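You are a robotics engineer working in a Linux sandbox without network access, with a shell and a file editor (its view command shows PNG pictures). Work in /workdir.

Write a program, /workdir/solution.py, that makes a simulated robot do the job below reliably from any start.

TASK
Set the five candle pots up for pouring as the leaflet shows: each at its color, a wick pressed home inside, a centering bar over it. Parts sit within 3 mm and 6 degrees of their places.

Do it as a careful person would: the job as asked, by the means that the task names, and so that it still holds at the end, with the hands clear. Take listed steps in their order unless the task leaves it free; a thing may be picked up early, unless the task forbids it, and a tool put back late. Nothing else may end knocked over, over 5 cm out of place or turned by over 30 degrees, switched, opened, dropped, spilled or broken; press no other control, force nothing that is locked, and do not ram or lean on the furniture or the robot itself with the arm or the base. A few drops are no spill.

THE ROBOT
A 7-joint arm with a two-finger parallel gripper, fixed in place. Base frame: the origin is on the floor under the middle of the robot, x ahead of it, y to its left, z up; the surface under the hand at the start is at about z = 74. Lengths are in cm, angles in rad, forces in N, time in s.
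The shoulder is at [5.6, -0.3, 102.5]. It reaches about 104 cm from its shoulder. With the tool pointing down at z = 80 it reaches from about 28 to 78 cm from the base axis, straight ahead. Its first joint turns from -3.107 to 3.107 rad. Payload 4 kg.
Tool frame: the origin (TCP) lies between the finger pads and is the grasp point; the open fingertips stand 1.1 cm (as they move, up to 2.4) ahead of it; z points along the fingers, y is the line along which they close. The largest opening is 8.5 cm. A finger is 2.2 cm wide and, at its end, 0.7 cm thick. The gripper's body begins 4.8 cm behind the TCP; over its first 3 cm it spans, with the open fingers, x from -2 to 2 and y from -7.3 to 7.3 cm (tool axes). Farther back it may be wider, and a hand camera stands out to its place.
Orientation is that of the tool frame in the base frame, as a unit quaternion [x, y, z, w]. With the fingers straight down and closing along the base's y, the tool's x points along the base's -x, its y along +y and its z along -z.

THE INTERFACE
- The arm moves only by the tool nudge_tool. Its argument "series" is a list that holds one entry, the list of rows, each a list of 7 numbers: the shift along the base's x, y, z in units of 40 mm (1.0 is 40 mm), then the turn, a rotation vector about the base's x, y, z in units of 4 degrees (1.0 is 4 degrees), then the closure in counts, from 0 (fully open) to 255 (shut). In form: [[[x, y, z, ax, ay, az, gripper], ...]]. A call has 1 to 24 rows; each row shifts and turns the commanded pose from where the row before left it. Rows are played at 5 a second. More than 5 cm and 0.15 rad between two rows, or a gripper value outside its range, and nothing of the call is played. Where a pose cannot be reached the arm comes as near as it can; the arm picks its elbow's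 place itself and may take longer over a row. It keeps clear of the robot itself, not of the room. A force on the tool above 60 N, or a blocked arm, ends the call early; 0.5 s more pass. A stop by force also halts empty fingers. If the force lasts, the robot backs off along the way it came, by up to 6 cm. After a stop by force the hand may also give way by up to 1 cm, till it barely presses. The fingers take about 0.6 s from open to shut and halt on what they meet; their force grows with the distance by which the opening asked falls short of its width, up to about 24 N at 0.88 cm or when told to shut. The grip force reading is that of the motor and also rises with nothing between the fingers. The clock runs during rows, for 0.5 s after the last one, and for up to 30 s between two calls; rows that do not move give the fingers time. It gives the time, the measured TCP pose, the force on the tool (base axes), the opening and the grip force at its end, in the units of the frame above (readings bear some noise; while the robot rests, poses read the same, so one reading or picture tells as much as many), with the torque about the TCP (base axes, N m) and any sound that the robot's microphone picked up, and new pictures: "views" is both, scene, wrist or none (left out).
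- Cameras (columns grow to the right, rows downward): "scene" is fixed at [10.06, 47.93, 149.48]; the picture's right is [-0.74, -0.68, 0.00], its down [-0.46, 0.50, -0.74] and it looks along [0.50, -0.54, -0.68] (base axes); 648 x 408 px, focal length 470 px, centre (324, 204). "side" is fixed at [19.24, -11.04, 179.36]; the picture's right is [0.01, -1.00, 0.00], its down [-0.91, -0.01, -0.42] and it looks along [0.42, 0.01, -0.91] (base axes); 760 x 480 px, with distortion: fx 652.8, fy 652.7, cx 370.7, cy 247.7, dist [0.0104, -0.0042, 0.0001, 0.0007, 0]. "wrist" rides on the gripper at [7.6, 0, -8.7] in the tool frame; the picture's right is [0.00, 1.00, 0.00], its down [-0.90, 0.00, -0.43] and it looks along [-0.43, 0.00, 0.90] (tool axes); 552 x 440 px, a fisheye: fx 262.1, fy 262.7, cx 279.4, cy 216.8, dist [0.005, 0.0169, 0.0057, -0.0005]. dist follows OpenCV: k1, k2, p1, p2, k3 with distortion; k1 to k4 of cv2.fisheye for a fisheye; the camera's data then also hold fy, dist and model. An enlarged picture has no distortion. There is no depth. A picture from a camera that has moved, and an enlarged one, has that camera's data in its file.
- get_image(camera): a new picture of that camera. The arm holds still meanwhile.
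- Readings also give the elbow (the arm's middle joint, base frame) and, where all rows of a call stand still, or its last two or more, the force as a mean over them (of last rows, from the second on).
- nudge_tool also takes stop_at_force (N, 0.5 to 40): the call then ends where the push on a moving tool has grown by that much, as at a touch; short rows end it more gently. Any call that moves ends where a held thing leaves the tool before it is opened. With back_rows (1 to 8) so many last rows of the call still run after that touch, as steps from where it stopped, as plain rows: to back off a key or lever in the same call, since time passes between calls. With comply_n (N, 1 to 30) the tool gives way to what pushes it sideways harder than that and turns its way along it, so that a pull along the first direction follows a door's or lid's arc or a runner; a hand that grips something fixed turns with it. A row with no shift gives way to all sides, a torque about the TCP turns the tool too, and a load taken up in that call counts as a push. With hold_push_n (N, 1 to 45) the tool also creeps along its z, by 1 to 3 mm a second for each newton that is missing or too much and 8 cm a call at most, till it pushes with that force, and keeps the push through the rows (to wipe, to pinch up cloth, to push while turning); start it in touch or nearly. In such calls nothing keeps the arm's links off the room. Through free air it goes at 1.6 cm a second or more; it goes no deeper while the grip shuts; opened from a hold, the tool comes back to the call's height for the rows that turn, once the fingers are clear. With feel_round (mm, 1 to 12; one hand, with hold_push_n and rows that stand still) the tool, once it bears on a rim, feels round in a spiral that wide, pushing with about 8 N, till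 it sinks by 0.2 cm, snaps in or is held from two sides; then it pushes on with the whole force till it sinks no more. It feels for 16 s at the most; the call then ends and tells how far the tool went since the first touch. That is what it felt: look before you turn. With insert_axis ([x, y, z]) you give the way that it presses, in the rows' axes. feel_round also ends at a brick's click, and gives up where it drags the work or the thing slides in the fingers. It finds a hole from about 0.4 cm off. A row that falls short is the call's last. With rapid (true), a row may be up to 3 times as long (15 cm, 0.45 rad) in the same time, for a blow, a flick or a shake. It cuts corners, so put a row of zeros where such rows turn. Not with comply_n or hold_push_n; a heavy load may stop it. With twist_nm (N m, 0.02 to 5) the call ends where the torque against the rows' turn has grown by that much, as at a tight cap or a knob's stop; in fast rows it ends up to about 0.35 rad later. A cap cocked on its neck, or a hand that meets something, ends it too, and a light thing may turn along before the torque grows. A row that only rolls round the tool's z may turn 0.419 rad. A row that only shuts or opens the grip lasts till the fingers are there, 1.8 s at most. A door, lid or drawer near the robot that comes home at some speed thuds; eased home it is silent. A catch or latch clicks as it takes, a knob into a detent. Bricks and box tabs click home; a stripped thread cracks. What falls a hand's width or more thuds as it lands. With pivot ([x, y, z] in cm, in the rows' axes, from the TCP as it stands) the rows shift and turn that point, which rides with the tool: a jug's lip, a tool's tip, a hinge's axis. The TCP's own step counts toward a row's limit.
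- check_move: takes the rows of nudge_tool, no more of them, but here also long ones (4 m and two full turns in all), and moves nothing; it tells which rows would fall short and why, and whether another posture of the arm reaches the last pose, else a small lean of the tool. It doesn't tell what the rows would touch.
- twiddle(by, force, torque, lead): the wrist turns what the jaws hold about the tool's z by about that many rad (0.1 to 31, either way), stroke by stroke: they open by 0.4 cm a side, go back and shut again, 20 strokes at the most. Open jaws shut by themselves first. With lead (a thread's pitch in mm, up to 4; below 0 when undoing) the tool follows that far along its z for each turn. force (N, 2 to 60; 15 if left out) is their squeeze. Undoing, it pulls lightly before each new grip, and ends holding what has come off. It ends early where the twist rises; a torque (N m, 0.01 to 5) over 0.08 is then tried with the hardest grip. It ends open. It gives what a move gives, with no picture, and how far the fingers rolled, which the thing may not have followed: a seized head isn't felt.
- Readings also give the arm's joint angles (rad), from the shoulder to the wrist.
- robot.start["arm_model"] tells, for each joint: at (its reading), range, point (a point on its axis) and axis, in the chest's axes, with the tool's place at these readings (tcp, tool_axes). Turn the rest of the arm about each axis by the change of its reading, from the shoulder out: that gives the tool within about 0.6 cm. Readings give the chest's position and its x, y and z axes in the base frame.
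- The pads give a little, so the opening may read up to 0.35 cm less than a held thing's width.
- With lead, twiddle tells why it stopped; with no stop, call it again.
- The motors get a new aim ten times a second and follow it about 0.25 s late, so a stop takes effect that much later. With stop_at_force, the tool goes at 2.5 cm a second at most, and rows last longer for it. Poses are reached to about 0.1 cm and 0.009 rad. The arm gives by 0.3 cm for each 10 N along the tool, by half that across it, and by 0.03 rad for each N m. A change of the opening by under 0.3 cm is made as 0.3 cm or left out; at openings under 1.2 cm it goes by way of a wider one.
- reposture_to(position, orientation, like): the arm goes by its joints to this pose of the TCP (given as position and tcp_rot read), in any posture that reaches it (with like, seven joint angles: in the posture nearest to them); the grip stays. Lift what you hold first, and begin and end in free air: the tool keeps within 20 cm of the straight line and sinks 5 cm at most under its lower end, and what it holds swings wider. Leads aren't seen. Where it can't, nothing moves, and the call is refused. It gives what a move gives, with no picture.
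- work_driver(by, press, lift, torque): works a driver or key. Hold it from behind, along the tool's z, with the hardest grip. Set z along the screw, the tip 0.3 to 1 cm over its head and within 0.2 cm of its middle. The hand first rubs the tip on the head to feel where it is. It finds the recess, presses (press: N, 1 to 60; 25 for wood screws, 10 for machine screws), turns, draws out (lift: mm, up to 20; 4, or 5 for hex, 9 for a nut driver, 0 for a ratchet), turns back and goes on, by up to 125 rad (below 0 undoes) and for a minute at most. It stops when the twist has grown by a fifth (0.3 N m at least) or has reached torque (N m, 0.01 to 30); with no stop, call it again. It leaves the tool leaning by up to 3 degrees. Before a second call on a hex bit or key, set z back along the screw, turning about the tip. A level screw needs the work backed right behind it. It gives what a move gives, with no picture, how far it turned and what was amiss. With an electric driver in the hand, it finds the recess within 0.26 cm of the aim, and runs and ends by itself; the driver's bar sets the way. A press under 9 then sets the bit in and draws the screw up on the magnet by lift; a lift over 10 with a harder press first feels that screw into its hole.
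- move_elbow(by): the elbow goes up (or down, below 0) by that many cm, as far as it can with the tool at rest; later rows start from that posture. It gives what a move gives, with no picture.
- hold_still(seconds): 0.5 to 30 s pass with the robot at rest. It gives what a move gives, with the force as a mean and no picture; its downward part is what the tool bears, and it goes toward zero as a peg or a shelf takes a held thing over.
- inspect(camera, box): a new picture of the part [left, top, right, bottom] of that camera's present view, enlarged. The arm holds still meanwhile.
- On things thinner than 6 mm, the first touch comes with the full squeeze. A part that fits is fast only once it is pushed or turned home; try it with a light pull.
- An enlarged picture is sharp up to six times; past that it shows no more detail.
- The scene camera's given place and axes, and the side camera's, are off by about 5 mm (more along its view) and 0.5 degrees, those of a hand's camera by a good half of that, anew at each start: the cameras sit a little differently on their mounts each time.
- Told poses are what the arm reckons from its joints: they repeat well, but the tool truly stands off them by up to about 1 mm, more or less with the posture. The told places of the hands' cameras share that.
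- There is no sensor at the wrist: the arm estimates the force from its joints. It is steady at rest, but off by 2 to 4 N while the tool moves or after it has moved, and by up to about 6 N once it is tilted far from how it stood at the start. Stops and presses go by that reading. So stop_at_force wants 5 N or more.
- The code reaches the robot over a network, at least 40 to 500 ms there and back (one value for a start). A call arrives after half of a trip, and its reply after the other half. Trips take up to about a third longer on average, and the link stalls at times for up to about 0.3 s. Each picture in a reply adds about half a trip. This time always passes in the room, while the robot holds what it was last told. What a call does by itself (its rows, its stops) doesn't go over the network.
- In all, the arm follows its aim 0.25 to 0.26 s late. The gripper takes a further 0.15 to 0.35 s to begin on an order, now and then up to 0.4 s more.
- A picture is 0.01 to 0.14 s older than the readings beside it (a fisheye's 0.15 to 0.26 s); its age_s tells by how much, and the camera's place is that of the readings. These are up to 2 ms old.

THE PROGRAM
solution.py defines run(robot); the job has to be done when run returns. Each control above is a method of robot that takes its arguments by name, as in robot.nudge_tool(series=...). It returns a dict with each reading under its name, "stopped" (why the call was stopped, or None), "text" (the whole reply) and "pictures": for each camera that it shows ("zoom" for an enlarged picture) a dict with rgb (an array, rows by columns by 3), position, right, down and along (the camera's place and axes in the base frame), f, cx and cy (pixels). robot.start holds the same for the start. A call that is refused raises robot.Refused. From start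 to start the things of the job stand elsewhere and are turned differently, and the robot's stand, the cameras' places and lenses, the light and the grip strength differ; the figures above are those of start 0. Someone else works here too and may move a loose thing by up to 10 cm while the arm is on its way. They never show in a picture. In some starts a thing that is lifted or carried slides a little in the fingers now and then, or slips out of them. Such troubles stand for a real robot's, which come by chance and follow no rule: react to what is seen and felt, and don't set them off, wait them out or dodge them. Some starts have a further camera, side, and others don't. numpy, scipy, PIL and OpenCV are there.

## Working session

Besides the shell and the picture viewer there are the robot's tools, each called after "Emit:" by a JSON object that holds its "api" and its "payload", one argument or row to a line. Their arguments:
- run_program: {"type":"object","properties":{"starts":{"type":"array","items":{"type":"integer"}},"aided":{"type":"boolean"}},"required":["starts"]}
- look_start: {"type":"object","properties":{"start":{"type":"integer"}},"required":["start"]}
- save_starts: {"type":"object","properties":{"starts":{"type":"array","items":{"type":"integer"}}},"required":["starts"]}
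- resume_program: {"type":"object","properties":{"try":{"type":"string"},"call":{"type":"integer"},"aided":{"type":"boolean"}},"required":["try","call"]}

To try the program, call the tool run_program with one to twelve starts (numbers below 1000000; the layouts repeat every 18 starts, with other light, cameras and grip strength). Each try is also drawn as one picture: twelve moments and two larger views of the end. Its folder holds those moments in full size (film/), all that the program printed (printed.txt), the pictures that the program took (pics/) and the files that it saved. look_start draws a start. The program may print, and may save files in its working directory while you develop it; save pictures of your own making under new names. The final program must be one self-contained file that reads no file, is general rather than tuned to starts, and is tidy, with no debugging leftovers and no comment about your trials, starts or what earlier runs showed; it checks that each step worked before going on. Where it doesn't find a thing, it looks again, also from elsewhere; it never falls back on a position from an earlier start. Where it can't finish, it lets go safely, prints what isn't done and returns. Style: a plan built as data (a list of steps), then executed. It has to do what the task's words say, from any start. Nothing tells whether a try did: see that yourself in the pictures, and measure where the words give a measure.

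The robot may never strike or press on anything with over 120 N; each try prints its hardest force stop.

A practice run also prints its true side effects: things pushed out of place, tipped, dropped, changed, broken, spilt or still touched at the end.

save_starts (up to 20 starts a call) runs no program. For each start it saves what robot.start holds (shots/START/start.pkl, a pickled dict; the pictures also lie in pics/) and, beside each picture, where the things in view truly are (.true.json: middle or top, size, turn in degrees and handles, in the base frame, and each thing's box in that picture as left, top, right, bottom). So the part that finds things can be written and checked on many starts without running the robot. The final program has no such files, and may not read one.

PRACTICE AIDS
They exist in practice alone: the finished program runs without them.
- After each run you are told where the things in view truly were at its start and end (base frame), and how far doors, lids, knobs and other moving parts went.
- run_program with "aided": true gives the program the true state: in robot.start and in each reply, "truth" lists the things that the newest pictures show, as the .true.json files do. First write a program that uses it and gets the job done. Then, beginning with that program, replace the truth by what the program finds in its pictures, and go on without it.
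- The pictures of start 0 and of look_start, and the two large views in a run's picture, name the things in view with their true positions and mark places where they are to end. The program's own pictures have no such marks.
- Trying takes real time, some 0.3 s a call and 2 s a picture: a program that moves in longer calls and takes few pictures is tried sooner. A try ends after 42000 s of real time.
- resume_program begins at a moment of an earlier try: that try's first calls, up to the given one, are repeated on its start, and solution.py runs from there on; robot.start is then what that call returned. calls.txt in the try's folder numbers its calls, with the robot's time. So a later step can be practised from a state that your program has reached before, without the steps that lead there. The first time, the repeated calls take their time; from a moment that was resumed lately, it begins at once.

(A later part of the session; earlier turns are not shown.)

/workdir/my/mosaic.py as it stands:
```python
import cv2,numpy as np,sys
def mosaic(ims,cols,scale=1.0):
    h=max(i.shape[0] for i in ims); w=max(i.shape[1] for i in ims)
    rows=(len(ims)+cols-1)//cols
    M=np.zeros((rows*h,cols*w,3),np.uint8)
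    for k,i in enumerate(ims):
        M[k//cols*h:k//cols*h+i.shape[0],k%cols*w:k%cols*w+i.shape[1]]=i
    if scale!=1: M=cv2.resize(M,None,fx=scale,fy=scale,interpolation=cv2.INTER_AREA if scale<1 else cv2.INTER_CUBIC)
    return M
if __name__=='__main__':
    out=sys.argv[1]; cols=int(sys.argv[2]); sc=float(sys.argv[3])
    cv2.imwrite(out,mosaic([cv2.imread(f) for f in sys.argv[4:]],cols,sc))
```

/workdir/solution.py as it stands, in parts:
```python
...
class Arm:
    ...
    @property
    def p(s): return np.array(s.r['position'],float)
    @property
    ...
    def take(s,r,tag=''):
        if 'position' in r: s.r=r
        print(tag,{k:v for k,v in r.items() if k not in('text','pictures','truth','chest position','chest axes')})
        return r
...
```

```bash
cd /workdir && cat > my/base1.py <<'E'
import numpy as np, pickle, os, cv2
from scipy.spatial.transform import Rotation as Rot
from scipy.optimize import least_squares
def hand(psi, tilt=0.0, toward=0.0):
    c,s=np.cos(psi),np.sin(psi)
    R=np.array([[c,s,0],[s,-c,0],[0,0,-1.0]])
    ax=np.array([np.sin(toward),-np.cos(toward),0.0])
    return Rot.from_rotvec(ax*tilt).as_matrix()@R
def proj(pic,P):
    d=np.asarray(P,float)-pic['position']
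    x,y,z=d@pic['right'],d@pic['down'],d@pic['along']
    if pic.get('model')=='fisheye':
        r=np.hypot(x,y)+1e-9; t=np.arctan2(r,z); k=pic['dist']; t2=t*t
        s=t*(1+t2*(k[0]+t2*(k[1]+t2*(k[2]+t2*k[3]))))/r
        return np.stack([pic['cx']+pic['f']*x*s,pic['cy']+pic['fy']*y*s],-1)
    return np.stack([pic['cx']+pic['f']*x/z,pic['cy']+pic['f']*y/z],-1)
class Arm:
    def __init__(s,robot):
        s.robot=robot; s.r=robot.start; s.grip=0; s.log=[]
        s.cp=s.p; s.cR=s.R
        w=robot.start['pictures']['wrist']; s.w0=w
        s.ct=s.R.T@(w['position']-s.p); s.cr=s.R.T@np.stack([w['right'],w['down'],w['along']],1)
        s.truth=robot.start.get('truth')
    @property
    def p(s): return np.array(s.r['position'],float)
    @property
    def R(s): return Rot.from_quat(s.r['tcp_rot']).as_matrix()
    def take(s,r,tag=''):
        if 'position' in r: s.r=r
        if tag: print(tag,{k:v for k,v in r.items() if k not in('text','pictures','truth','chest position','chest axes','elbow','joint angles',"joints allow a turn about the tool's z of",'mean force') and v is not None})
        return r
    def repost(s,p,R,like):
        s.take(s.robot.reposture_to(position=[float(v) for v in p],orientation=[float(v) for v in Rot.from_matrix(R).as_quat()],like=like),'repost')
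        s.cp=np.array(p,float); s.cR=R
    def sync(s):
        s.cp=s.p
    def go(s,p=None,R=None,grip=None,step=4.0,hold=0,tag='',**kw):
        p=s.cp if p is None else np.array(p,float); R=s.cR if R is None else R
        if grip is not None: s.grip=grip
        d=p-s.cp; w=Rot.from_matrix(R@s.cR.T).as_rotvec()
        n=int(max(1,np.ceil(np.linalg.norm(d)/step),np.ceil(np.linalg.norm(w)/0.14)))
        rows=[[*(d/n/4),*(np.degrees(w)/n/4),s.grip]]*n+[[0]*6+[s.grip]]*hold
        rows=[[float(v) for v in r] for r in rows]
        s.cp=p; s.cR=R
        for i in range(0,len(rows),24):
            r=s.take(s.robot.nudge_tool(series=[rows[i:i+24]],**kw),tag)
            if r['stopped']: print('STOPPED',r['stopped']); s.cp=s.p; break
        if np.linalg.norm(s.p-s.cp)>0.2: print('   off',np.round(s.p-p,2))
        return r
    def wrist(s):
        A=s.R@s.cr
        return dict(s.w0,position=s.p+s.R@s.ct,right=A[:,0],down=A[:,1],along=A[:,2])
    def zoom(s,P,half,tag='',cam='wrist'):
        w=s.wrist() if cam=='wrist' else s.robot.start['pictures'][cam]
        u,v=proj(w,P); h=half*w['f']/np.linalg.norm(np.array(P)-w['position'])
        H,W=w['rgb'].shape[:2]
        return s.pic(cam,[max(0,u-h*W/H),max(0,v-h),min(W,u+h*W/H),min(H,v+h)],tag)
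    def pic(s,cam='wrist',box=None,tag=''):
        r=s.robot.get_image(camera=cam) if box is None else s.robot.inspect(camera=cam,box=[float(b) for b in box])
        p=r['pictures']['zoom' if box is not None else cam]
        s.log.append(dict(tag=tag,cam=cam,box=box,pic=p,read={k:v for k,v in s.r.items() if k!='pictures'},truth=r.get('truth')))
        s.truth=r.get('truth')
        return p
    def save(s):
        pickle.dump(s.log,open('log.pkl','wb'))
def things(truth,name):
    return [t for t in truth if name in t['name']]
E
cat my/base1.py > solution.py; cat >> solution.py <<'E'
def run(robot):
    a=Arm(robot); T=robot.start['truth']
    a.repost([52,-8,100],hand(0),[0,0.4,0,1.3,0,1.4,0])
    B=np.array([59.5,-8.5,76.])
    for psi,tilt,off in [(0,0,[-2,0,22]),(0,0.44,[-6,0,20]),(0,0,[0,12,14]),(0,0,[0,-12,14]),(1.4,0,[0,0,24]),(-1.6,0,[0,0,24]),(0,0,[-6,0,10])]:
        a.go(B+off,hand(psi,tilt),hold=1)
        a.pic(tag='board')
        c=B+[0,off[1],0]
        a.zoom(c,12,'boardz')
        a.zoom(c+[-1,0,0],5.5,'boardzz')
    a.go(B+[0,0,20])
    for t in things(T,'pot'):
        P=np.array(t['centre'])+[0,0,3.1]
        az=np.arctan2(P[1],P[0]-6)
        if np.hypot(P[0]-6,P[1])>70:
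            a.go(P+[-5*np.cos(az),-5*np.sin(az),12],hand(az,0.44,az),hold=1)
        else: a.go(P+[0,0,10],hand(az),hold=1)
        a.zoom(P,4.5,t['name'])
    a.go(B+[0,0,20],hand(0))
    t=things(T,'tabbed')[2]; P=np.array(t['centre'])
    a.go(P+[0,0,12],hand(0),hold=1)
    a.pic(tag='wick'); a.zoom(P,5,'wickz'); a.zoom(P-[0,0,4.6],2,'wickzz');a.zoom(P+[0,0,4.6],2,'wickzz')
    for t in things(T,'bar')[:2]:
        P=np.array(t['centre']); y=np.radians(t['yaw'])
        a.go(P+[0,0,20]); a.go(P+[0,0,9],hand(y),hold=1)
        a.zoom(P,4.5,'bar')
    a.save()
E
```

```text
(no output)
```

Emit:
{"api": "run_program", "payload": {
  "starts": [0],
  "aided": true
}}

```text
start 0: the program ran to its end; ended at 63 s after 52 calls; force stops 0; side effects: none; picture: runs/005_start0/film.png
truly, at the start (base frame, cm): red candle pot middle [77.6, 29.6, 77.1], turned 59.0 degrees; centering bar middle [45.1, -27.8, 74.7], turned -28.0 degrees; cream candle pot middle [67.4, 23.0, 77.1], turned 137.0 degrees; centering bar middle [52.5, -35.8, 74.7], turned -59.0 degrees; teal candle pot middle [46.2, 19.5, 77.1], turned -29.0 degrees; centering bar middle [70.2, -29.7, 74.7], turned 84.0 degrees; yellow candle pot middle [70.0, 11.3, 77.1], turned -116.0 degrees; centering bar middle [64.3, -54.3, 74.7], turned -155.0 degrees; blue candle pot middle [53.0, 29.3, 77.1], turned 149.0 degrees; centering bar middle [58.9, -46.7, 74.7], turned -176.0 degrees; tabbed wick middle [69.4, 1.0, 79.5], turned -80.0 degrees; tabbed wick middle [70.3, -4.1, 79.5], turned -80.0 degrees; tabbed wick middle [71.3, -9.2, 79.5], turned -80.0 degrees; tabbed wick middle [72.2, -14.3, 79.5], turned -80.0 degrees; tabbed wick middle [73.2, -19.4, 79.5], turned -80.0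 degrees
truly, at the end (base frame, cm): red candle pot middle [77.6, 29.6, 77.1], turned 59.0 degrees; centering bar middle [45.1, -27.8, 74.7], turned -28.0 degrees; cream candle pot middle [67.4, 23.0, 77.1], turned 137.0 degrees; centering bar middle [52.5, -35.8, 74.7], turned -59.0 degrees; teal candle pot middle [46.2, 19.5, 77.1], turned -29.0 degrees; centering bar middle [70.2, -29.7, 74.7], turned 84.0 degrees; yellow candle pot middle [70.0, 11.3, 77.1], turned -116.0 degrees; centering bar middle [64.3, -54.3, 74.7], turned -155.0 degrees; blue candle pot middle [53.0, 29.3, 77.1], turned 149.0 degrees; centering bar middle [58.9, -46.7, 74.7], turned -176.0 degrees; tabbed wick middle [69.4, 1.0, 79.5], turned -80.0 degrees; tabbed wick middle [70.3, -4.1, 79.5], turned -80.0 degrees; tabbed wick middle [71.3, -9.2, 79.5], turned -80.0 degrees; tabbed wick middle [72.2, -14.3, 79.5], turned -80.0 degrees; tabbed wick middle [73.2, -19.4, 79.5], turned -80.0 degrees; wick stand middle [71.3, -9.2, 74.8], turned -80.0 degrees
repost {'time_s': 7.5, 'position': [51.95, -7.99, 99.99], 'tcp_rot': [1.0, -0.001, 0.0, 0.001], 'force': [-0.1, -1.2, -1.0], 'moment': [0.08, 0.05, 0.05], 'width': 8.53, 'finger_force': 0.0}
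```

```bash
cd /workdir && cat > my/show.py <<'E'
import pickle,sys,cv2,numpy as np,re
sys.path.insert(0,'/workdir/my')
from mosaic import mosaic
run=sys.argv[1]; pat=sys.argv[2]; cols=int(sys.argv[3]); sc=float(sys.argv[4])
L=pickle.load(open(run+'/log.pkl','rb'))
ims=[]
for i,e in enumerate(L):
    if re.search(pat,f"{i}:{e['tag']}"):
        im=cv2.cvtColor(e['pic']['rgb'],cv2.COLOR_RGB2BGR).copy()
        cv2.putText(im,f"{i} {e['tag']}",(5,22),0,0.7,(0,0,255),2)
        ims.append(im)
cv2.imwrite('/workdir/my/a.png',mosaic(ims,cols,sc))
E
R=$(ls -d runs/* | tail -1); cat $R/printed.txt; python3 my/show.py $R '(pot|wickz|bar|^(2|5|20):)' 4 0.8
```

```text
repost {'time_s': 7.5, 'position': [51.95, -7.99, 99.99], 'tcp_rot': [1.0, -0.001, 0.0, 0.001], 'force': [-0.1, -1.2, -1.0], 'moment': [0.08, 0.05, 0.05], 'width': 8.53, 'finger_force': 0.0}
```

View /workdir/my/a.png

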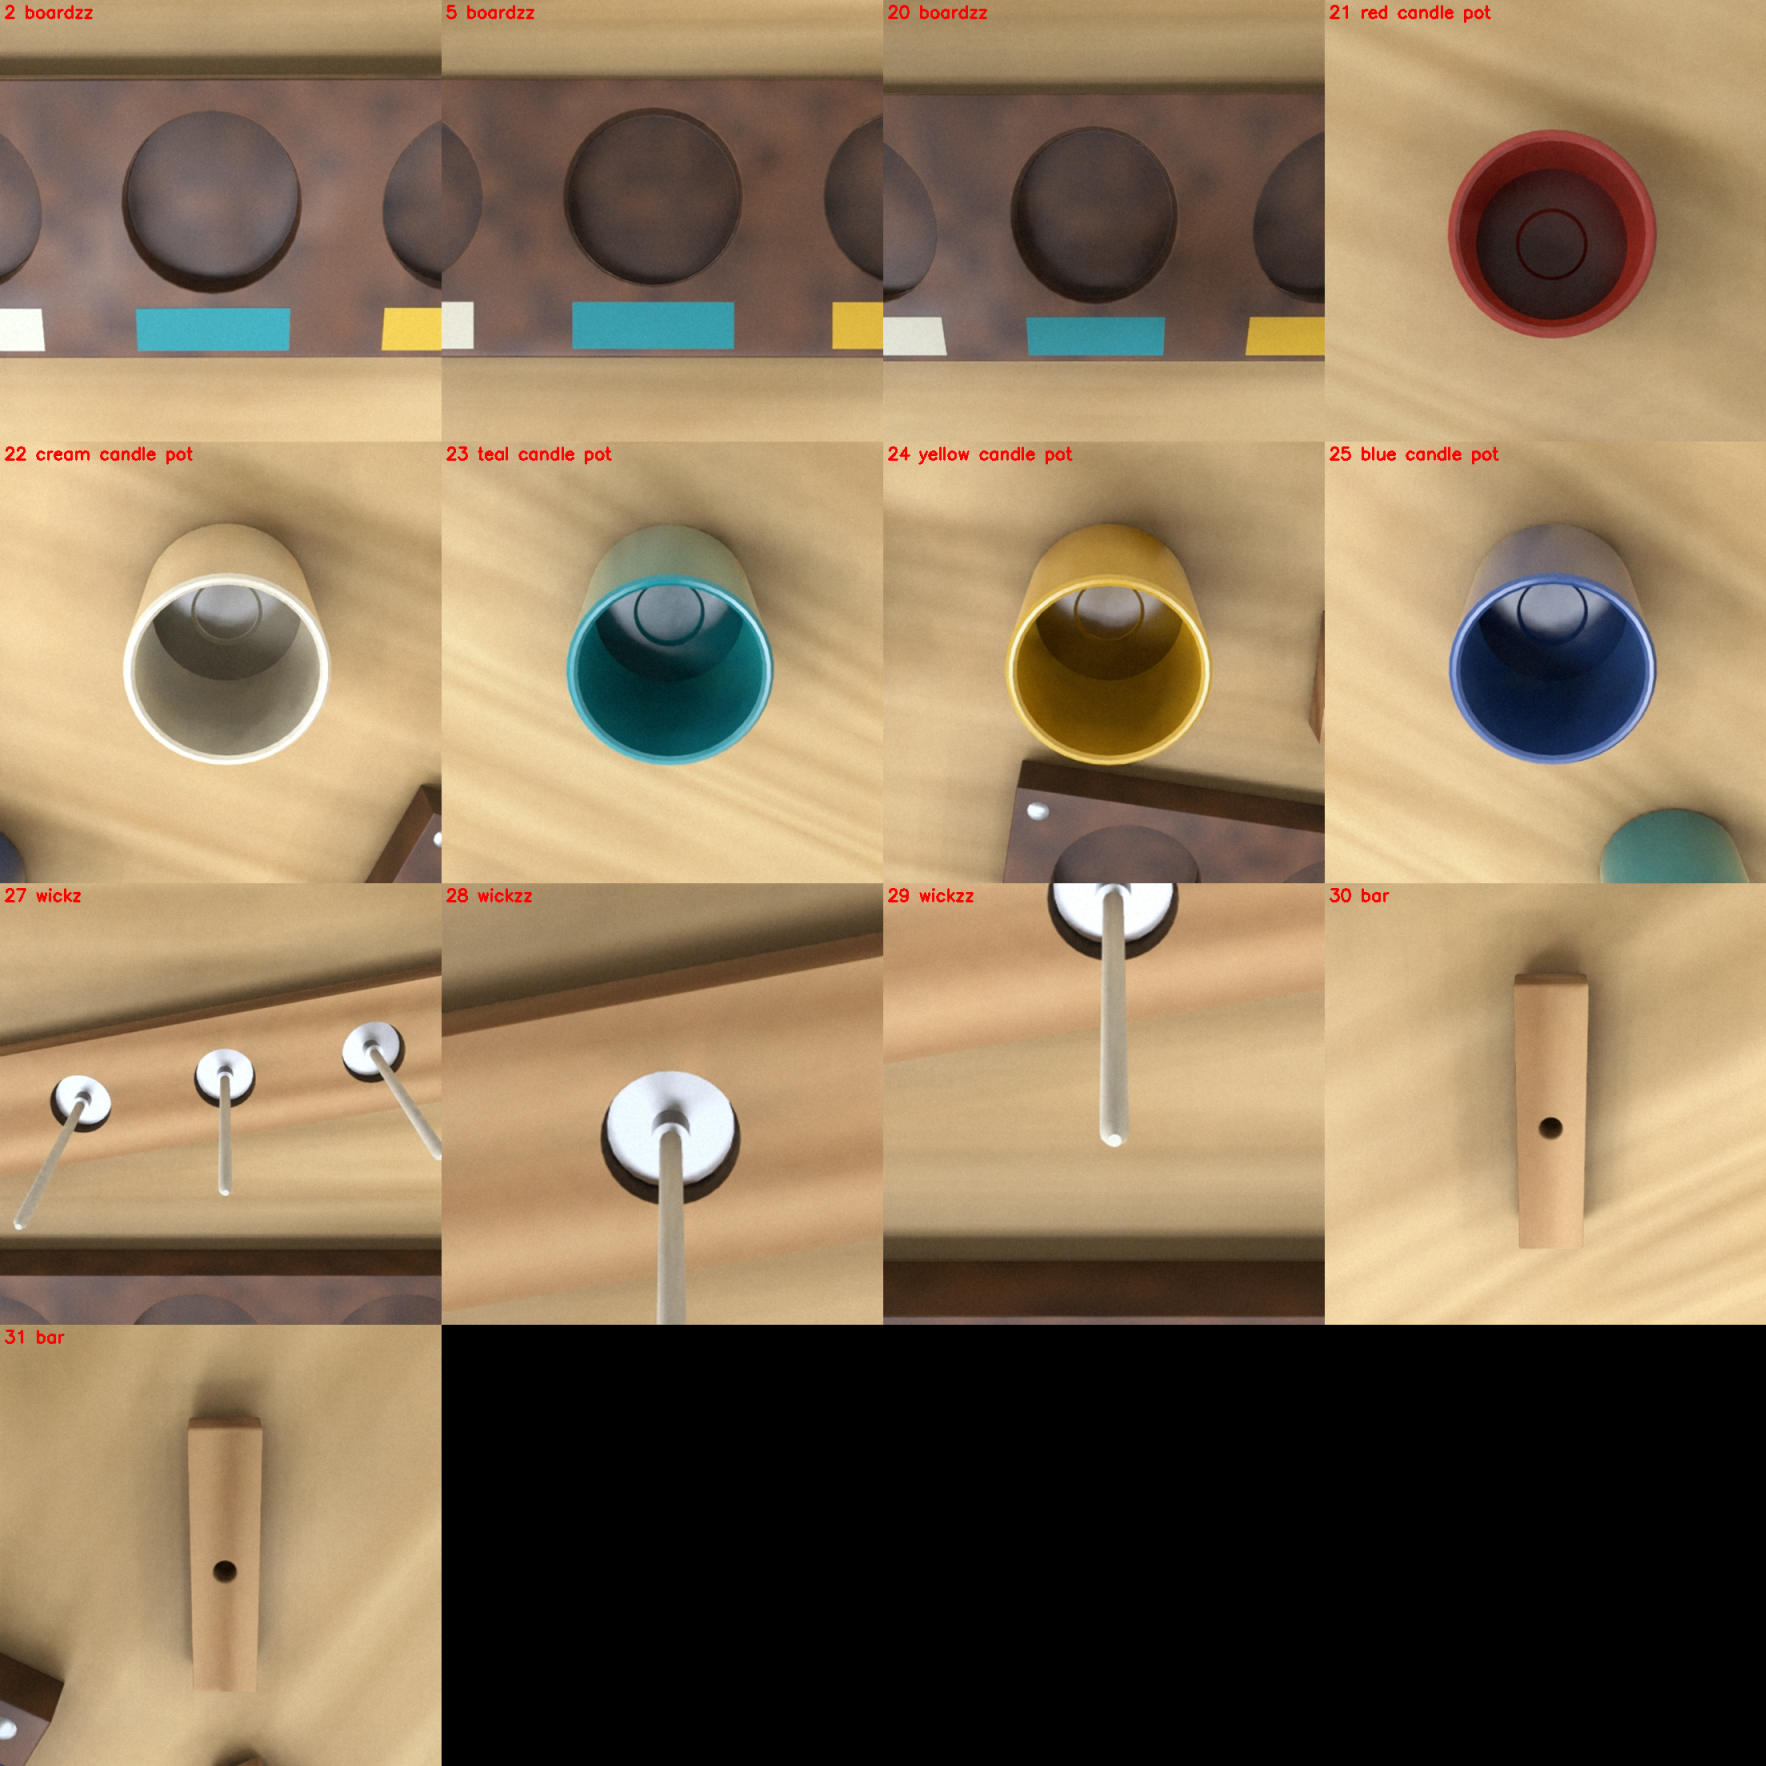

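```bash
cd /workdir && cat > my/v0.py <<'E'
import numpy as np, cv2, pickle
from scipy.spatial.transform import Rotation as Rot
from scipy.optimize import least_squares
from scipy import ndimage as ndi
class View:
    def __init__(s,pic,mount=np.zeros(6)):
        s.pic=pic; s.rgb=pic['rgb']; s.img=pic['rgb'].astype(np.float32)
        A=np.stack([pic['right'],pic['down'],pic['along']],1)
        U,_,V=np.linalg.svd(A); s.A0=U@V; s.o0=np.array(pic['position'],float)
        s.set(mount)
    def set(s,m):
        s.o=s.o0+s.A0@m[:3]; s.A=s.A0@Rot.from_rotvec(m[3:]).as_matrix(); return s
    def project(s,P):
        q=(np.asarray(P,float)-s.o)@s.A; x,y,z=q[...,0],q[...,1],q[...,2]; p=s.pic
        if p.get('model')=='fisheye':
            r=np.hypot(x,y)+1e-9; t=np.arctan2(r,z); k=p['dist']; t2=t*t
            g=t*(1+t2*(k[0]+t2*(k[1]+t2*(k[2]+t2*k[3]))))/r
            return np.stack([p['cx']+p['f']*x*g,p['cy']+p['fy']*y*g],-1)
        z=np.maximum(z,1e-3)
        return np.stack([p['cx']+p['f']*x/z,p['cy']+p['f']*y/z],-1)
    def sample(s,uv,img=None):
        img=s.img if img is None else img
        uv=(uv-0.5).astype(np.float32)
        return cv2.remap(img,uv[...,0],uv[...,1],cv2.INTER_LINEAR,borderMode=cv2.BORDER_REPLICATE)
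    def inside(s,uv,m=2):
        H,W=s.rgb.shape[:2]
        return (uv[...,0]>m)&(uv[...,0]<W-m)&(uv[...,1]>m)&(uv[...,1]<H-m)
    def top(s,c,z,hx,hy,res,yaw=0):
        a=np.arange(hx,-hx,-res); b=np.arange(hy,-hy,-res)
        a,b=np.meshgrid(a,b,indexing='ij'); C,S=np.cos(yaw),np.sin(yaw)
        P=np.stack([c[0]+a*C-b*S,c[1]+a*S+b*C,np.full(a.shape,z)],-1)
        uv=s.project(P)
        return s.sample(uv)*s.inside(uv)[...,None],P
def find_edges(v,P,N,reach,pol=0,sig=1.0):
    uv=v.project(P)
    T=np.cross(N,[0,0,1.]); t=v.project(P+T*0.01)-uv; t/=np.linalg.norm(t,axis=1)[:,None]
    n=np.stack([t[:,1],-t[:,0]],1); d=v.project(P+N*0.01)-uv; sc=(n*d).sum(1)/0.01; n*=np.sign(sc)[:,None]; sc=abs(sc)
    R=max(3,int(np.median(sc)*reach)); k=np.arange(-R-3,R+3.01,0.5)
    prof=sum(v.sample(uv[:,None]+n[:,None]*k[None,:,None]+t[:,None]*j) for j in(-1,0,1))/3
    g=ndi.gaussian_filter1d(prof,sig*2,axis=1,order=1)*2
    m=np.linalg.norm(g,axis=2) if pol==0 else np.maximum(g.sum(2)*pol,0)/1.7
    m[:,:5]=0; m[:,-5:]=0
    i=m.argmax(1); r=np.arange(len(i)); i=np.clip(i,1,len(k)-2)
    a,b,c=m[r,i-1],m[r,i],m[r,i+1]
    off=k[i]+0.5*np.clip(0.5*(a-c)/(a-2*b+c-1e-9),-1,1)
    ok=v.inside(uv,R+3)&(a>0)&(c>0)
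    return uv+n*off[:,None],n,b,ok,sc
E
python3 - <<'E'
import sys; sys.path.insert(0,'my')
from v0 import *
L=pickle.load(open('runs/005_start0/log.pkl','rb'))
v=View(L[3]['pic'])
im,P=v.top([59.5,-8.5],76,6,22,0.025)
im=cv2.cvtColor(im.astype(np.uint8),cv2.COLOR_RGB2BGR)
for k in range(-22,22,2):
    x=int((22-k)/0.025); cv2.line(im,(x,0),(x,12),(0,0,255),1); cv2.putText(im,str(k),(x-8,28),0,0.5,(0,0,255),1)
for k in range(-6,6):
    x=int((6-k)/0.025); cv2.line(im,(0,x),(12,x),(0,0,255),1); cv2.putText(im,str(k),(15,x+4),0,0.5,(0,0,255),1)
cv2.imwrite('my/a.png',im)
print({k:v for k,v in L[4]['pic'].items() if k!='rgb'},L[4]['box'])
print({k:v for k,v in L[28]['pic'].items() if k!='rgb'},L[28]['box'])
E
```

```text
{'position': array([ 56.79,  -8.4 , 107.04]), 'right': array([-0.0013, -1.    ,  0.0031]), 'down': array([-1.    ,  0.0013,  0.0084]), 'along': array([-0.0084, -0.0031, -1.    ]), 'f': 484.5, 'cx': 281.1, 'cy': 335.6, 'age_s': 0.195} [np.float64(150.8046588293747), np.float64(90.5330919456318), np.float64(403.869380487087), np.float64(292.2513483394605)]
{'position': array([ 79.03,  -9.06, 100.1 ]), 'right': array([-0.    , -1.    ,  0.0012]), 'down': array([-9.016e-01,  5.000e-04,  4.325e-01]), 'along': array([-0.4325, -0.001 , -0.9016]), 'f': 2059.2, 'cx': 284.3, 'cy': 594.6, 'age_s': 0.199} [np.float64(253.37961534673488), np.float64(156.9216406867706), np.float64(303.2857460470569), np.float64(196.7018897957229)]
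```

View /workdir/my/a.png

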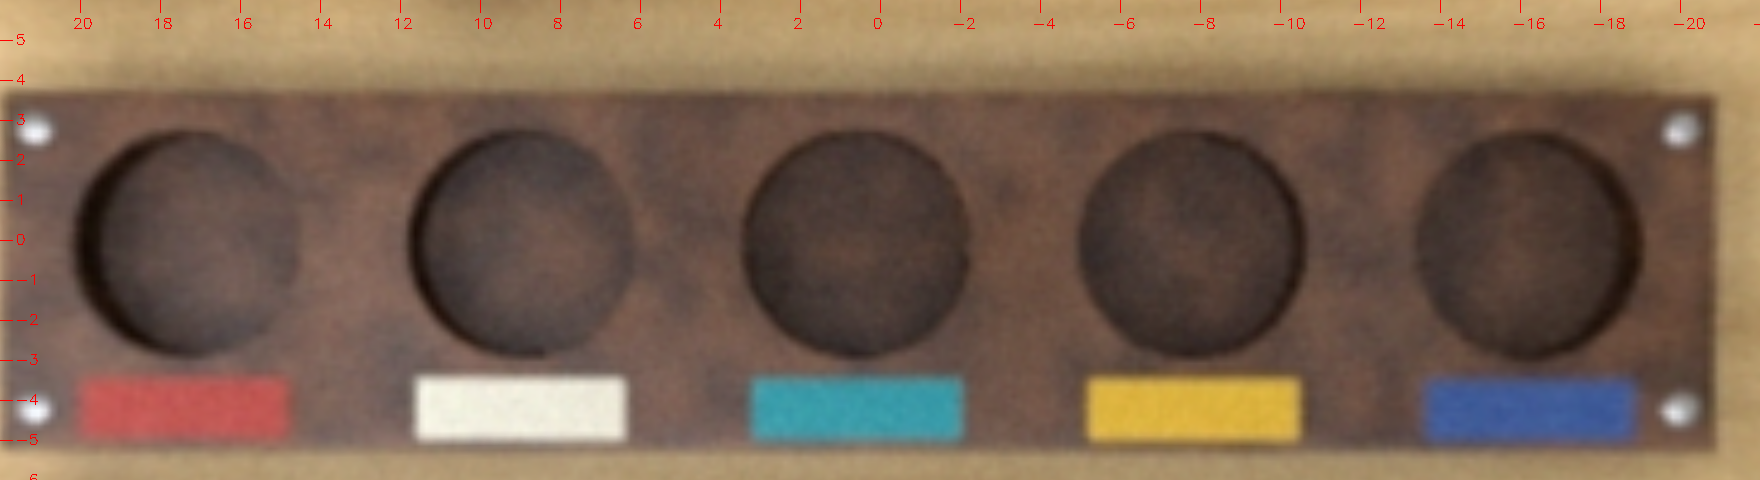

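```bash
cd /workdir && cat > my/ba0.py <<'E'
import sys; sys.path.insert(0,'my')
from v0 import *
np.set_printoptions(precision=3,suppress=True,linewidth=160)
L=pickle.load(open('runs/005_start0/log.pkl','rb'))
def model(b,m):
    x,y,z,yaw=b; pitch,lw,lh,lo,rs,zs=m
    P=[];N=[];kind=[]
    for i in range(-2,3):
        for s in(-1,1):
            for t in np.linspace(-.85,.85,14): P.append([-lo+s*lh/2,i*pitch+t*lw/2,0]);N.append([s,0,0]);kind.append(0)
            for t in np.linspace(-.6,.6,7): P.append([-lo+t*lh/2,i*pitch+s*lw/2,0]);N.append([0,s,0]);kind.append(0)
        for a in np.arange(0,6.28,0.2): P.append([rs*np.cos(a),i*pitch+rs*np.sin(a),zs]);N.append([np.cos(a),np.sin(a),0]);kind.append(1)
    R=Rot.from_rotvec([0,0,yaw]).as_matrix()
    return np.array(P)@R.T+[x,y,z],np.array(N,float)@R.T,np.array(kind)
for sel in (['boardz','boardzz'],['board']):
  V=[View(e['pic']) for e in L if e['tag'] in sel]
  x=np.r_[59.4,-7.9,76,0,8.4,5.2,1.6,4.15,2.87,0,np.zeros(6)]
  for reach in (0.6,0.3,0.15,0.15):
    obs=[]
    P,N,kind=model(x[:4],x[4:10])
    for v in V:
        v.set(x[10:])
        uv,n,w,ok,sc=find_edges(v,P[kind==0],N[kind==0],reach,-1)
        uv2,n2,w2,ok2,sc2=find_edges(v,P[kind==1],N[kind==1],min(reach,0.2),1)
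        far=((P[kind==1]-v.o)*N[kind==1]).sum(1)>2
        obs.append((np.r_[uv,uv2],np.r_[n,n2],np.r_[ok&(w>4),ok2&(w2>3)&far&(reach<0.5)],np.r_[sc,sc2]))
    idx=np.r_[np.where(kind==0)[0],np.where(kind==1)[0]]
    def res(x,split=False):
        P,N,_=model(x[:4],x[4:10]); P=P[idx]
        r=[(((v.set(x[10:]).project(P)-uv)*n).sum(1)/sc)[ok] for v,(uv,n,ok,sc) in zip(V,obs)]
        return r if split else np.concatenate(r+[x[9:10]*10])
    x=least_squares(res,x,loss='cauchy',f_scale=0.03).x
  print(x[:4],x[4:10],x[10:13],np.degrees(x[13:]))
  print(np.array([np.median(abs(r)) for r in res(x,True)]))
  # per view board position
  for v,(uv,n,ok,sc) in zip(V,obs):
    f=lambda b:(((v.project(model(np.r_[b,x[3]],x[4:10])[0][idx])-uv)*n).sum(1)/sc)[ok]
    print(least_squares(f,x[:3],loss='cauchy',f_scale=0.03).x-x[:3],ok.sum())
E
python3 my/ba0.py
```

```text
[59.589 -7.75  76.116  0.003] [ 8.394  5.225  1.512  4.133  2.881 -0.11 ] [-0.153 -0.242  0.009] [-0.082 -0.03  -0.195]
[0.009 0.02  0.012 0.011 0.007 0.009 0.011 0.01  0.012 0.014 0.009 0.008 0.014 0.004]
[0.013 0.001 0.019] 253
[ 0.023  0.006 -0.011] 91
[ 0.001 -0.02  -0.043] 229
[-0.003 -0.018 -0.004] 88
[-0.011 -0.001 -0.012] 199
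[-0.008 -0.002 -0.008] 101
[-0.006 -0.003 -0.018] 194
[-0.021 -0.005 -0.035] 111
[-0.014 -0.01  -0.051] 250
[-0.016 -0.005 -0.001] 88
[0.001 0.005 0.025] 245
[0.006 0.001 0.053] 97
[0.011 0.007 0.022] 285
[0.004 0.005 0.005] 104
[71.527 -7.741 76.082  0.002] [ 8.396  5.269  1.504 16.038  2.86  -0.001] [-0.097 -0.315  0.013] [-0.244 -0.083 -0.181]
[0.028 0.026 0.032 0.042 0.021 0.03  0.017]
[0.039 0.017 0.057] 206
[-0.002  0.001 -0.056] 223
[-0.007 -0.016 -0.002] 221
[-0.002 -0.03   0.   ] 203
[-0.019 -0.011 -0.048] 211
[-0.004  0.025 -0.013] 215
[0.027 0.02  0.081] 198
```

```bash
cd /workdir && cat my/base1.py > solution.py; cat >> solution.py <<'E'
def G(w): return int(np.clip(round(255*(8.53-w)/8.53),0,255))
def run(robot):
    a=Arm(robot); T=robot.start['truth']
    a.repost([50,15,100],hand(0),[0.3,0.4,0,1.3,0,1.4,0])
    S=np.array([59.59,-7.75,0.])
    P=np.array(things(T,'teal')[0]['centre']); P[2]=79.2
    a.go(P+[0,0,6],grip=G(7.0)); a.go(P,step=1.5,tag='atpot')
    a.go(grip=255,hold=3,tag='grip'); a.go(P+[0,0,10],tag='lift')
    a.pic(tag='heldpot'); a.zoom(a.p+[0,0,-2],6,'heldpot')
    a.go(S+[0,0,89]); a.go(S+[0,0,82.2],tag='hover')
    a.pic(tag='hoverpot'); a.zoom(a.p+[0,0,-2],6,'hoverpot'); print(things(a.truth,'teal'))
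    r=a.go(S+[0,0,79],step=0.3,stop_at_force=8,tag='down'); print(r['text'])
    a.zoom(a.p+[0,0,-2],6,'setpot'); print(things(a.truth,'teal'))
    a.go(grip=G(6.6),hold=3,tag='rel'); a.go(S+[0,0,92])
    a.zoom(S+[0,0,81],5,'setpot'); print(things(a.truth,'teal'))
    W=np.array(things(T,'tabbed')[2]['centre']); W[2]=84.0
    a.go(W+[0,0,8],grip=G(2.5)); a.go(W,step=1.5,tag='atwick')
    a.zoom(W+[0,0,-4],5,'atwick')
    a.go(grip=255,hold=3,tag='grip'); a.go(W+[0,0,9],step=1.5,tag='lift')
    a.zoom(a.p+[0,0,-4],5,'heldwick');a.zoom(a.p+[0,0,-9],1.8,'heldwick'); print(things(a.truth,'tabbed'))
    a.go(S+[0,0,93]); a.zoom(a.p+[0,0,-11],4,'hoverwick')
    a.go(S+[0,0,86],step=1.5,tag='in'); a.zoom(a.p+[0,0,-4],5,'inwick'); print(things(a.truth,'tabbed'))
    r=a.go(S+[0,0,83.5],step=0.3,stop_at_force=6,tag='down'); print(r['text'])
    for k in range(8):
        r=a.go(a.cp-[0,0,0.15],hold=2,tag='press'); 
        a.zoom(a.p+[0,0,-2],3,'press'); print([t for t in things(a.truth,'tabbed') if t['centre'][0]<65])
        if r['force'][2]>45: break
    print(r['text'])
    a.go(grip=G(2.5),hold=3,tag='rel'); a.go(S+[0,0,92],step=2)
    a.zoom(S+[0,0,81],5,'setwick'); print(things(a.truth,'teal'),things(a.truth,'tabbed'))
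    t=things(T,'bar')[1]; P=np.array(t['centre']); y=np.radians(t['yaw']); P[2]=76.6
    a.go(P+[0,0,16],hand(y),grip=G(4)); a.go(P+[0,0,3]); a.go(P,step=1,tag='atbar')
    a.go(grip=255,hold=3,tag='grip'); a.go(P+[0,0,14],tag='lift')
    a.zoom(a.p+[0,0,-1],4,'heldbar'); print(things(a.truth,'bar'))
    a.go(S+[0,0,91],hand(0)); a.go(S+[0,0,88.5],tag='hover')
    a.zoom(a.p+[0,0,-1],4,'hoverbar'); print(things(a.truth,'bar'))
    r=a.go(S+[0,0,82.5],step=0.3,stop_at_force=6,tag='down'); print(r['text'])
    a.zoom(a.p+[0,0,-1],4,'setbar')
    a.go(grip=G(3),hold=3,tag='rel'); a.go(S+[0,0,92],step=2)
    a.zoom(S+[0,0,81],5,'setbar'); print(things(a.truth,'teal'),things(a.truth,'bar'))
    a.save()
E
```

```text
(no output)
```

Emit:
{"api": "run_program", "payload": {
  "starts": [0],
  "aided": true
}}

```text
start 0: the program ran to its end; ended at 76 s after 61 calls; force stops 0; side effects: none; picture: runs/006_start0/film.png
truly, at the start (base frame, cm): red candle pot middle [77.6, 29.6, 77.1], turned 59.0 degrees; centering bar middle [45.1, -27.8, 74.7], turned -28.0 degrees; cream candle pot middle [67.4, 23.0, 77.1], turned 137.0 degrees; centering bar middle [52.5, -35.8, 74.7], turned -59.0 degrees; teal candle pot middle [46.2, 19.5, 77.1], turned -29.0 degrees; centering bar middle [70.2, -29.7, 74.7], turned 84.0 degrees; yellow candle pot middle [70.0, 11.3, 77.1], turned -116.0 degrees; centering bar middle [64.3, -54.3, 74.7], turned -155.0 degrees; blue candle pot middle [53.0, 29.3, 77.1], turned 149.0 degrees; centering bar middle [58.9, -46.7, 74.7], turned -176.0 degrees; tabbed wick middle [69.4, 1.0, 79.5], turned -80.0 degrees; tabbed wick middle [70.3, -4.1, 79.5], turned -80.0 degrees; tabbed wick middle [71.3, -9.2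, 79.5], turned -80.0 degrees; tabbed wick middle [72.2, -14.3, 79.5], turned -80.0 degrees; tabbed wick middle [73.2, -19.4, 79.5], turned -80.0 degrees
truly, at the end (base frame, cm): red candle pot middle [77.6, 29.6, 77.1], turned 59.0 degrees; centering bar middle [45.1, -27.8, 74.7], turned -28.0 degrees; cream candle pot middle [67.4, 23.0, 77.1], turned 137.0 degrees; centering bar middle [59.6, -7.8, 81.4], turned 1.0 degrees; teal candle pot middle [59.6, -7.9, 77.9], turned -30.0 degrees; centering bar middle [70.2, -29.7, 74.7], turned 84.0 degrees; yellow candle pot middle [70.0, 11.3, 77.1], turned -116.0 degrees; centering bar middle [64.3, -54.3, 74.7], turned -155.0 degrees; blue candle pot middle [53.0, 29.3, 77.1], turned 149.0 degrees; centering bar middle [58.9, -46.7, 74.7], turned -176.0 degrees; tabbed wick middle [69.4, 1.0, 79.5], turned -80.0 degrees; tabbed wick middle [70.3, -4.1, 79.5], turned -80.0 degrees; tabbed wick middle [59.6, -7.9, 80.1], turned -64.0 degrees; tabbed wick middle [72.2, -14.3, 79.5], turned -80.0 degrees; tabbed wick middle [73.2, -19.4, 79.5], turned -80.0 degrees; wick stand middle [71.3, -9.2, 74.8], turned -80.0 degrees
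entering bar', 'centre': [64.3, -54.3, 74.7], 'size': [7.6, 1.8, 1.4], 'yaw': -155.0, 'tilt': 0, 'foot_top_z': [74.0, 75.4]}, {'name': 'centering bar', 'centre': [58.9, -46.7, 74.7], 'size': [7.6, 1.8, 1.4], 'yaw': -176.0, 'tilt': 0, 'foot_top_z': [74.0, 75.4]}]
down {'stopped': "stopped in row 19: the force on the tool changed by as much as was asked; the commanded pose now lies on the row's line, as far along as the tool got", 'time_s': 72.0, 'position': [59.54, -7.7, 83.21], 'tcp_rot': [1.0, 0.002, -0.001, 0.0], 'force': [0.2, -1.4, 0.8], 'moment': [0.15, 0.05, -0.05], 'width': 1.81, 'finger_force': 23.9, 'stopped in row 19': "the force on the tool changed by as much as was asked; the commanded pose now lies on the row's line, as far along as the tool got"}
STOPPED stopped in row 19: the force on the tool changed by as much as was asked; the commanded pose now lies on the row's line, as far along as the tool got
time_s: 72.0
position: [59.54, -7.7, 83.21]
tcp_rot: [1.0, 0.002, -0.001, 0.0]
force: [0.2, -1.4, 0.8]
moment: [0.15, 0.05, -0.05]
width: 1.81
finger_force: 23.9
joint angles: [-0.042, 0.761, 0.178, 1.459, -0.152, 0.935, 0.265]
elbow: [34.99, -1.8, 132.9]
joints allow a turn about the tool's z of: [4.014, -3.665]
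chest position: [-0.0, -0.0, 102.48]
chest axes: [[1.0, 0.0, 0.0], [0.0, 1.0, 0.0], [0.0, 0.0, 1.0]]
stopped in row 19: the force on the tool changed by as much as was asked; the commanded pose now lies on the row's line, as far along as the tool got
rel {'time_s': 74.1, 'position': [59.55, -7.72, 83.23], 'tcp_rot': [1.0, 0.002, -0.001, 0.0], 'force': [1.0, -2.4, 0.7], 'moment': [0.14, 0.23, -0.11], 'width': 3.04, 'finger_force': 0.0}
[{'name': 'teal candle pot', 'centre': [59.6, -7.9, 77.9], 'size': [5.6, 5.6, 6.2], 'yaw': -30.0, 'tilt': 0, 'foot_top_z': [74.8, 81.0]}] [{'name': 'centering bar', 'centre': [45.1, -27.8, 74.7], 'size': [7.6, 1.8, 1.4], 'yaw': -28.0, 'tilt': 0, 'foot_top_z': [74.0, 75.4]}, {'name': 'centering bar', 'centre': [59.6, -7.8, 81.4], 'size': [7.6, 1.8, 1.4], 'yaw': 1.0, 'tilt': 0, 'foot_top_z': [80.7, 82.1]}, {'name': 'centering bar', 'centre': [70.2, -29.7, 74.7], 'size': [7.6, 1.8, 1.4], 'yaw': 84.0, 'tilt': 0, 'foot_top_z': [74.0, 75.4]}, {'name': 'centering bar', 'centre': [64.3, -54.3, 74.7], 'size': [7.6, 1.8, 1.4], 'yaw': -155.0, 'tilt': 0, 'foot_top_z': [74.0, 75.4]}, {'name': 'centering bar', 'centre': [58.9, -46.7, 74.7], 'size': [7.6, 1.8, 1.4], 'yaw': -176.0, 'tilt': 0, 'foot_top_z': [74.0, 75.4]}]
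```

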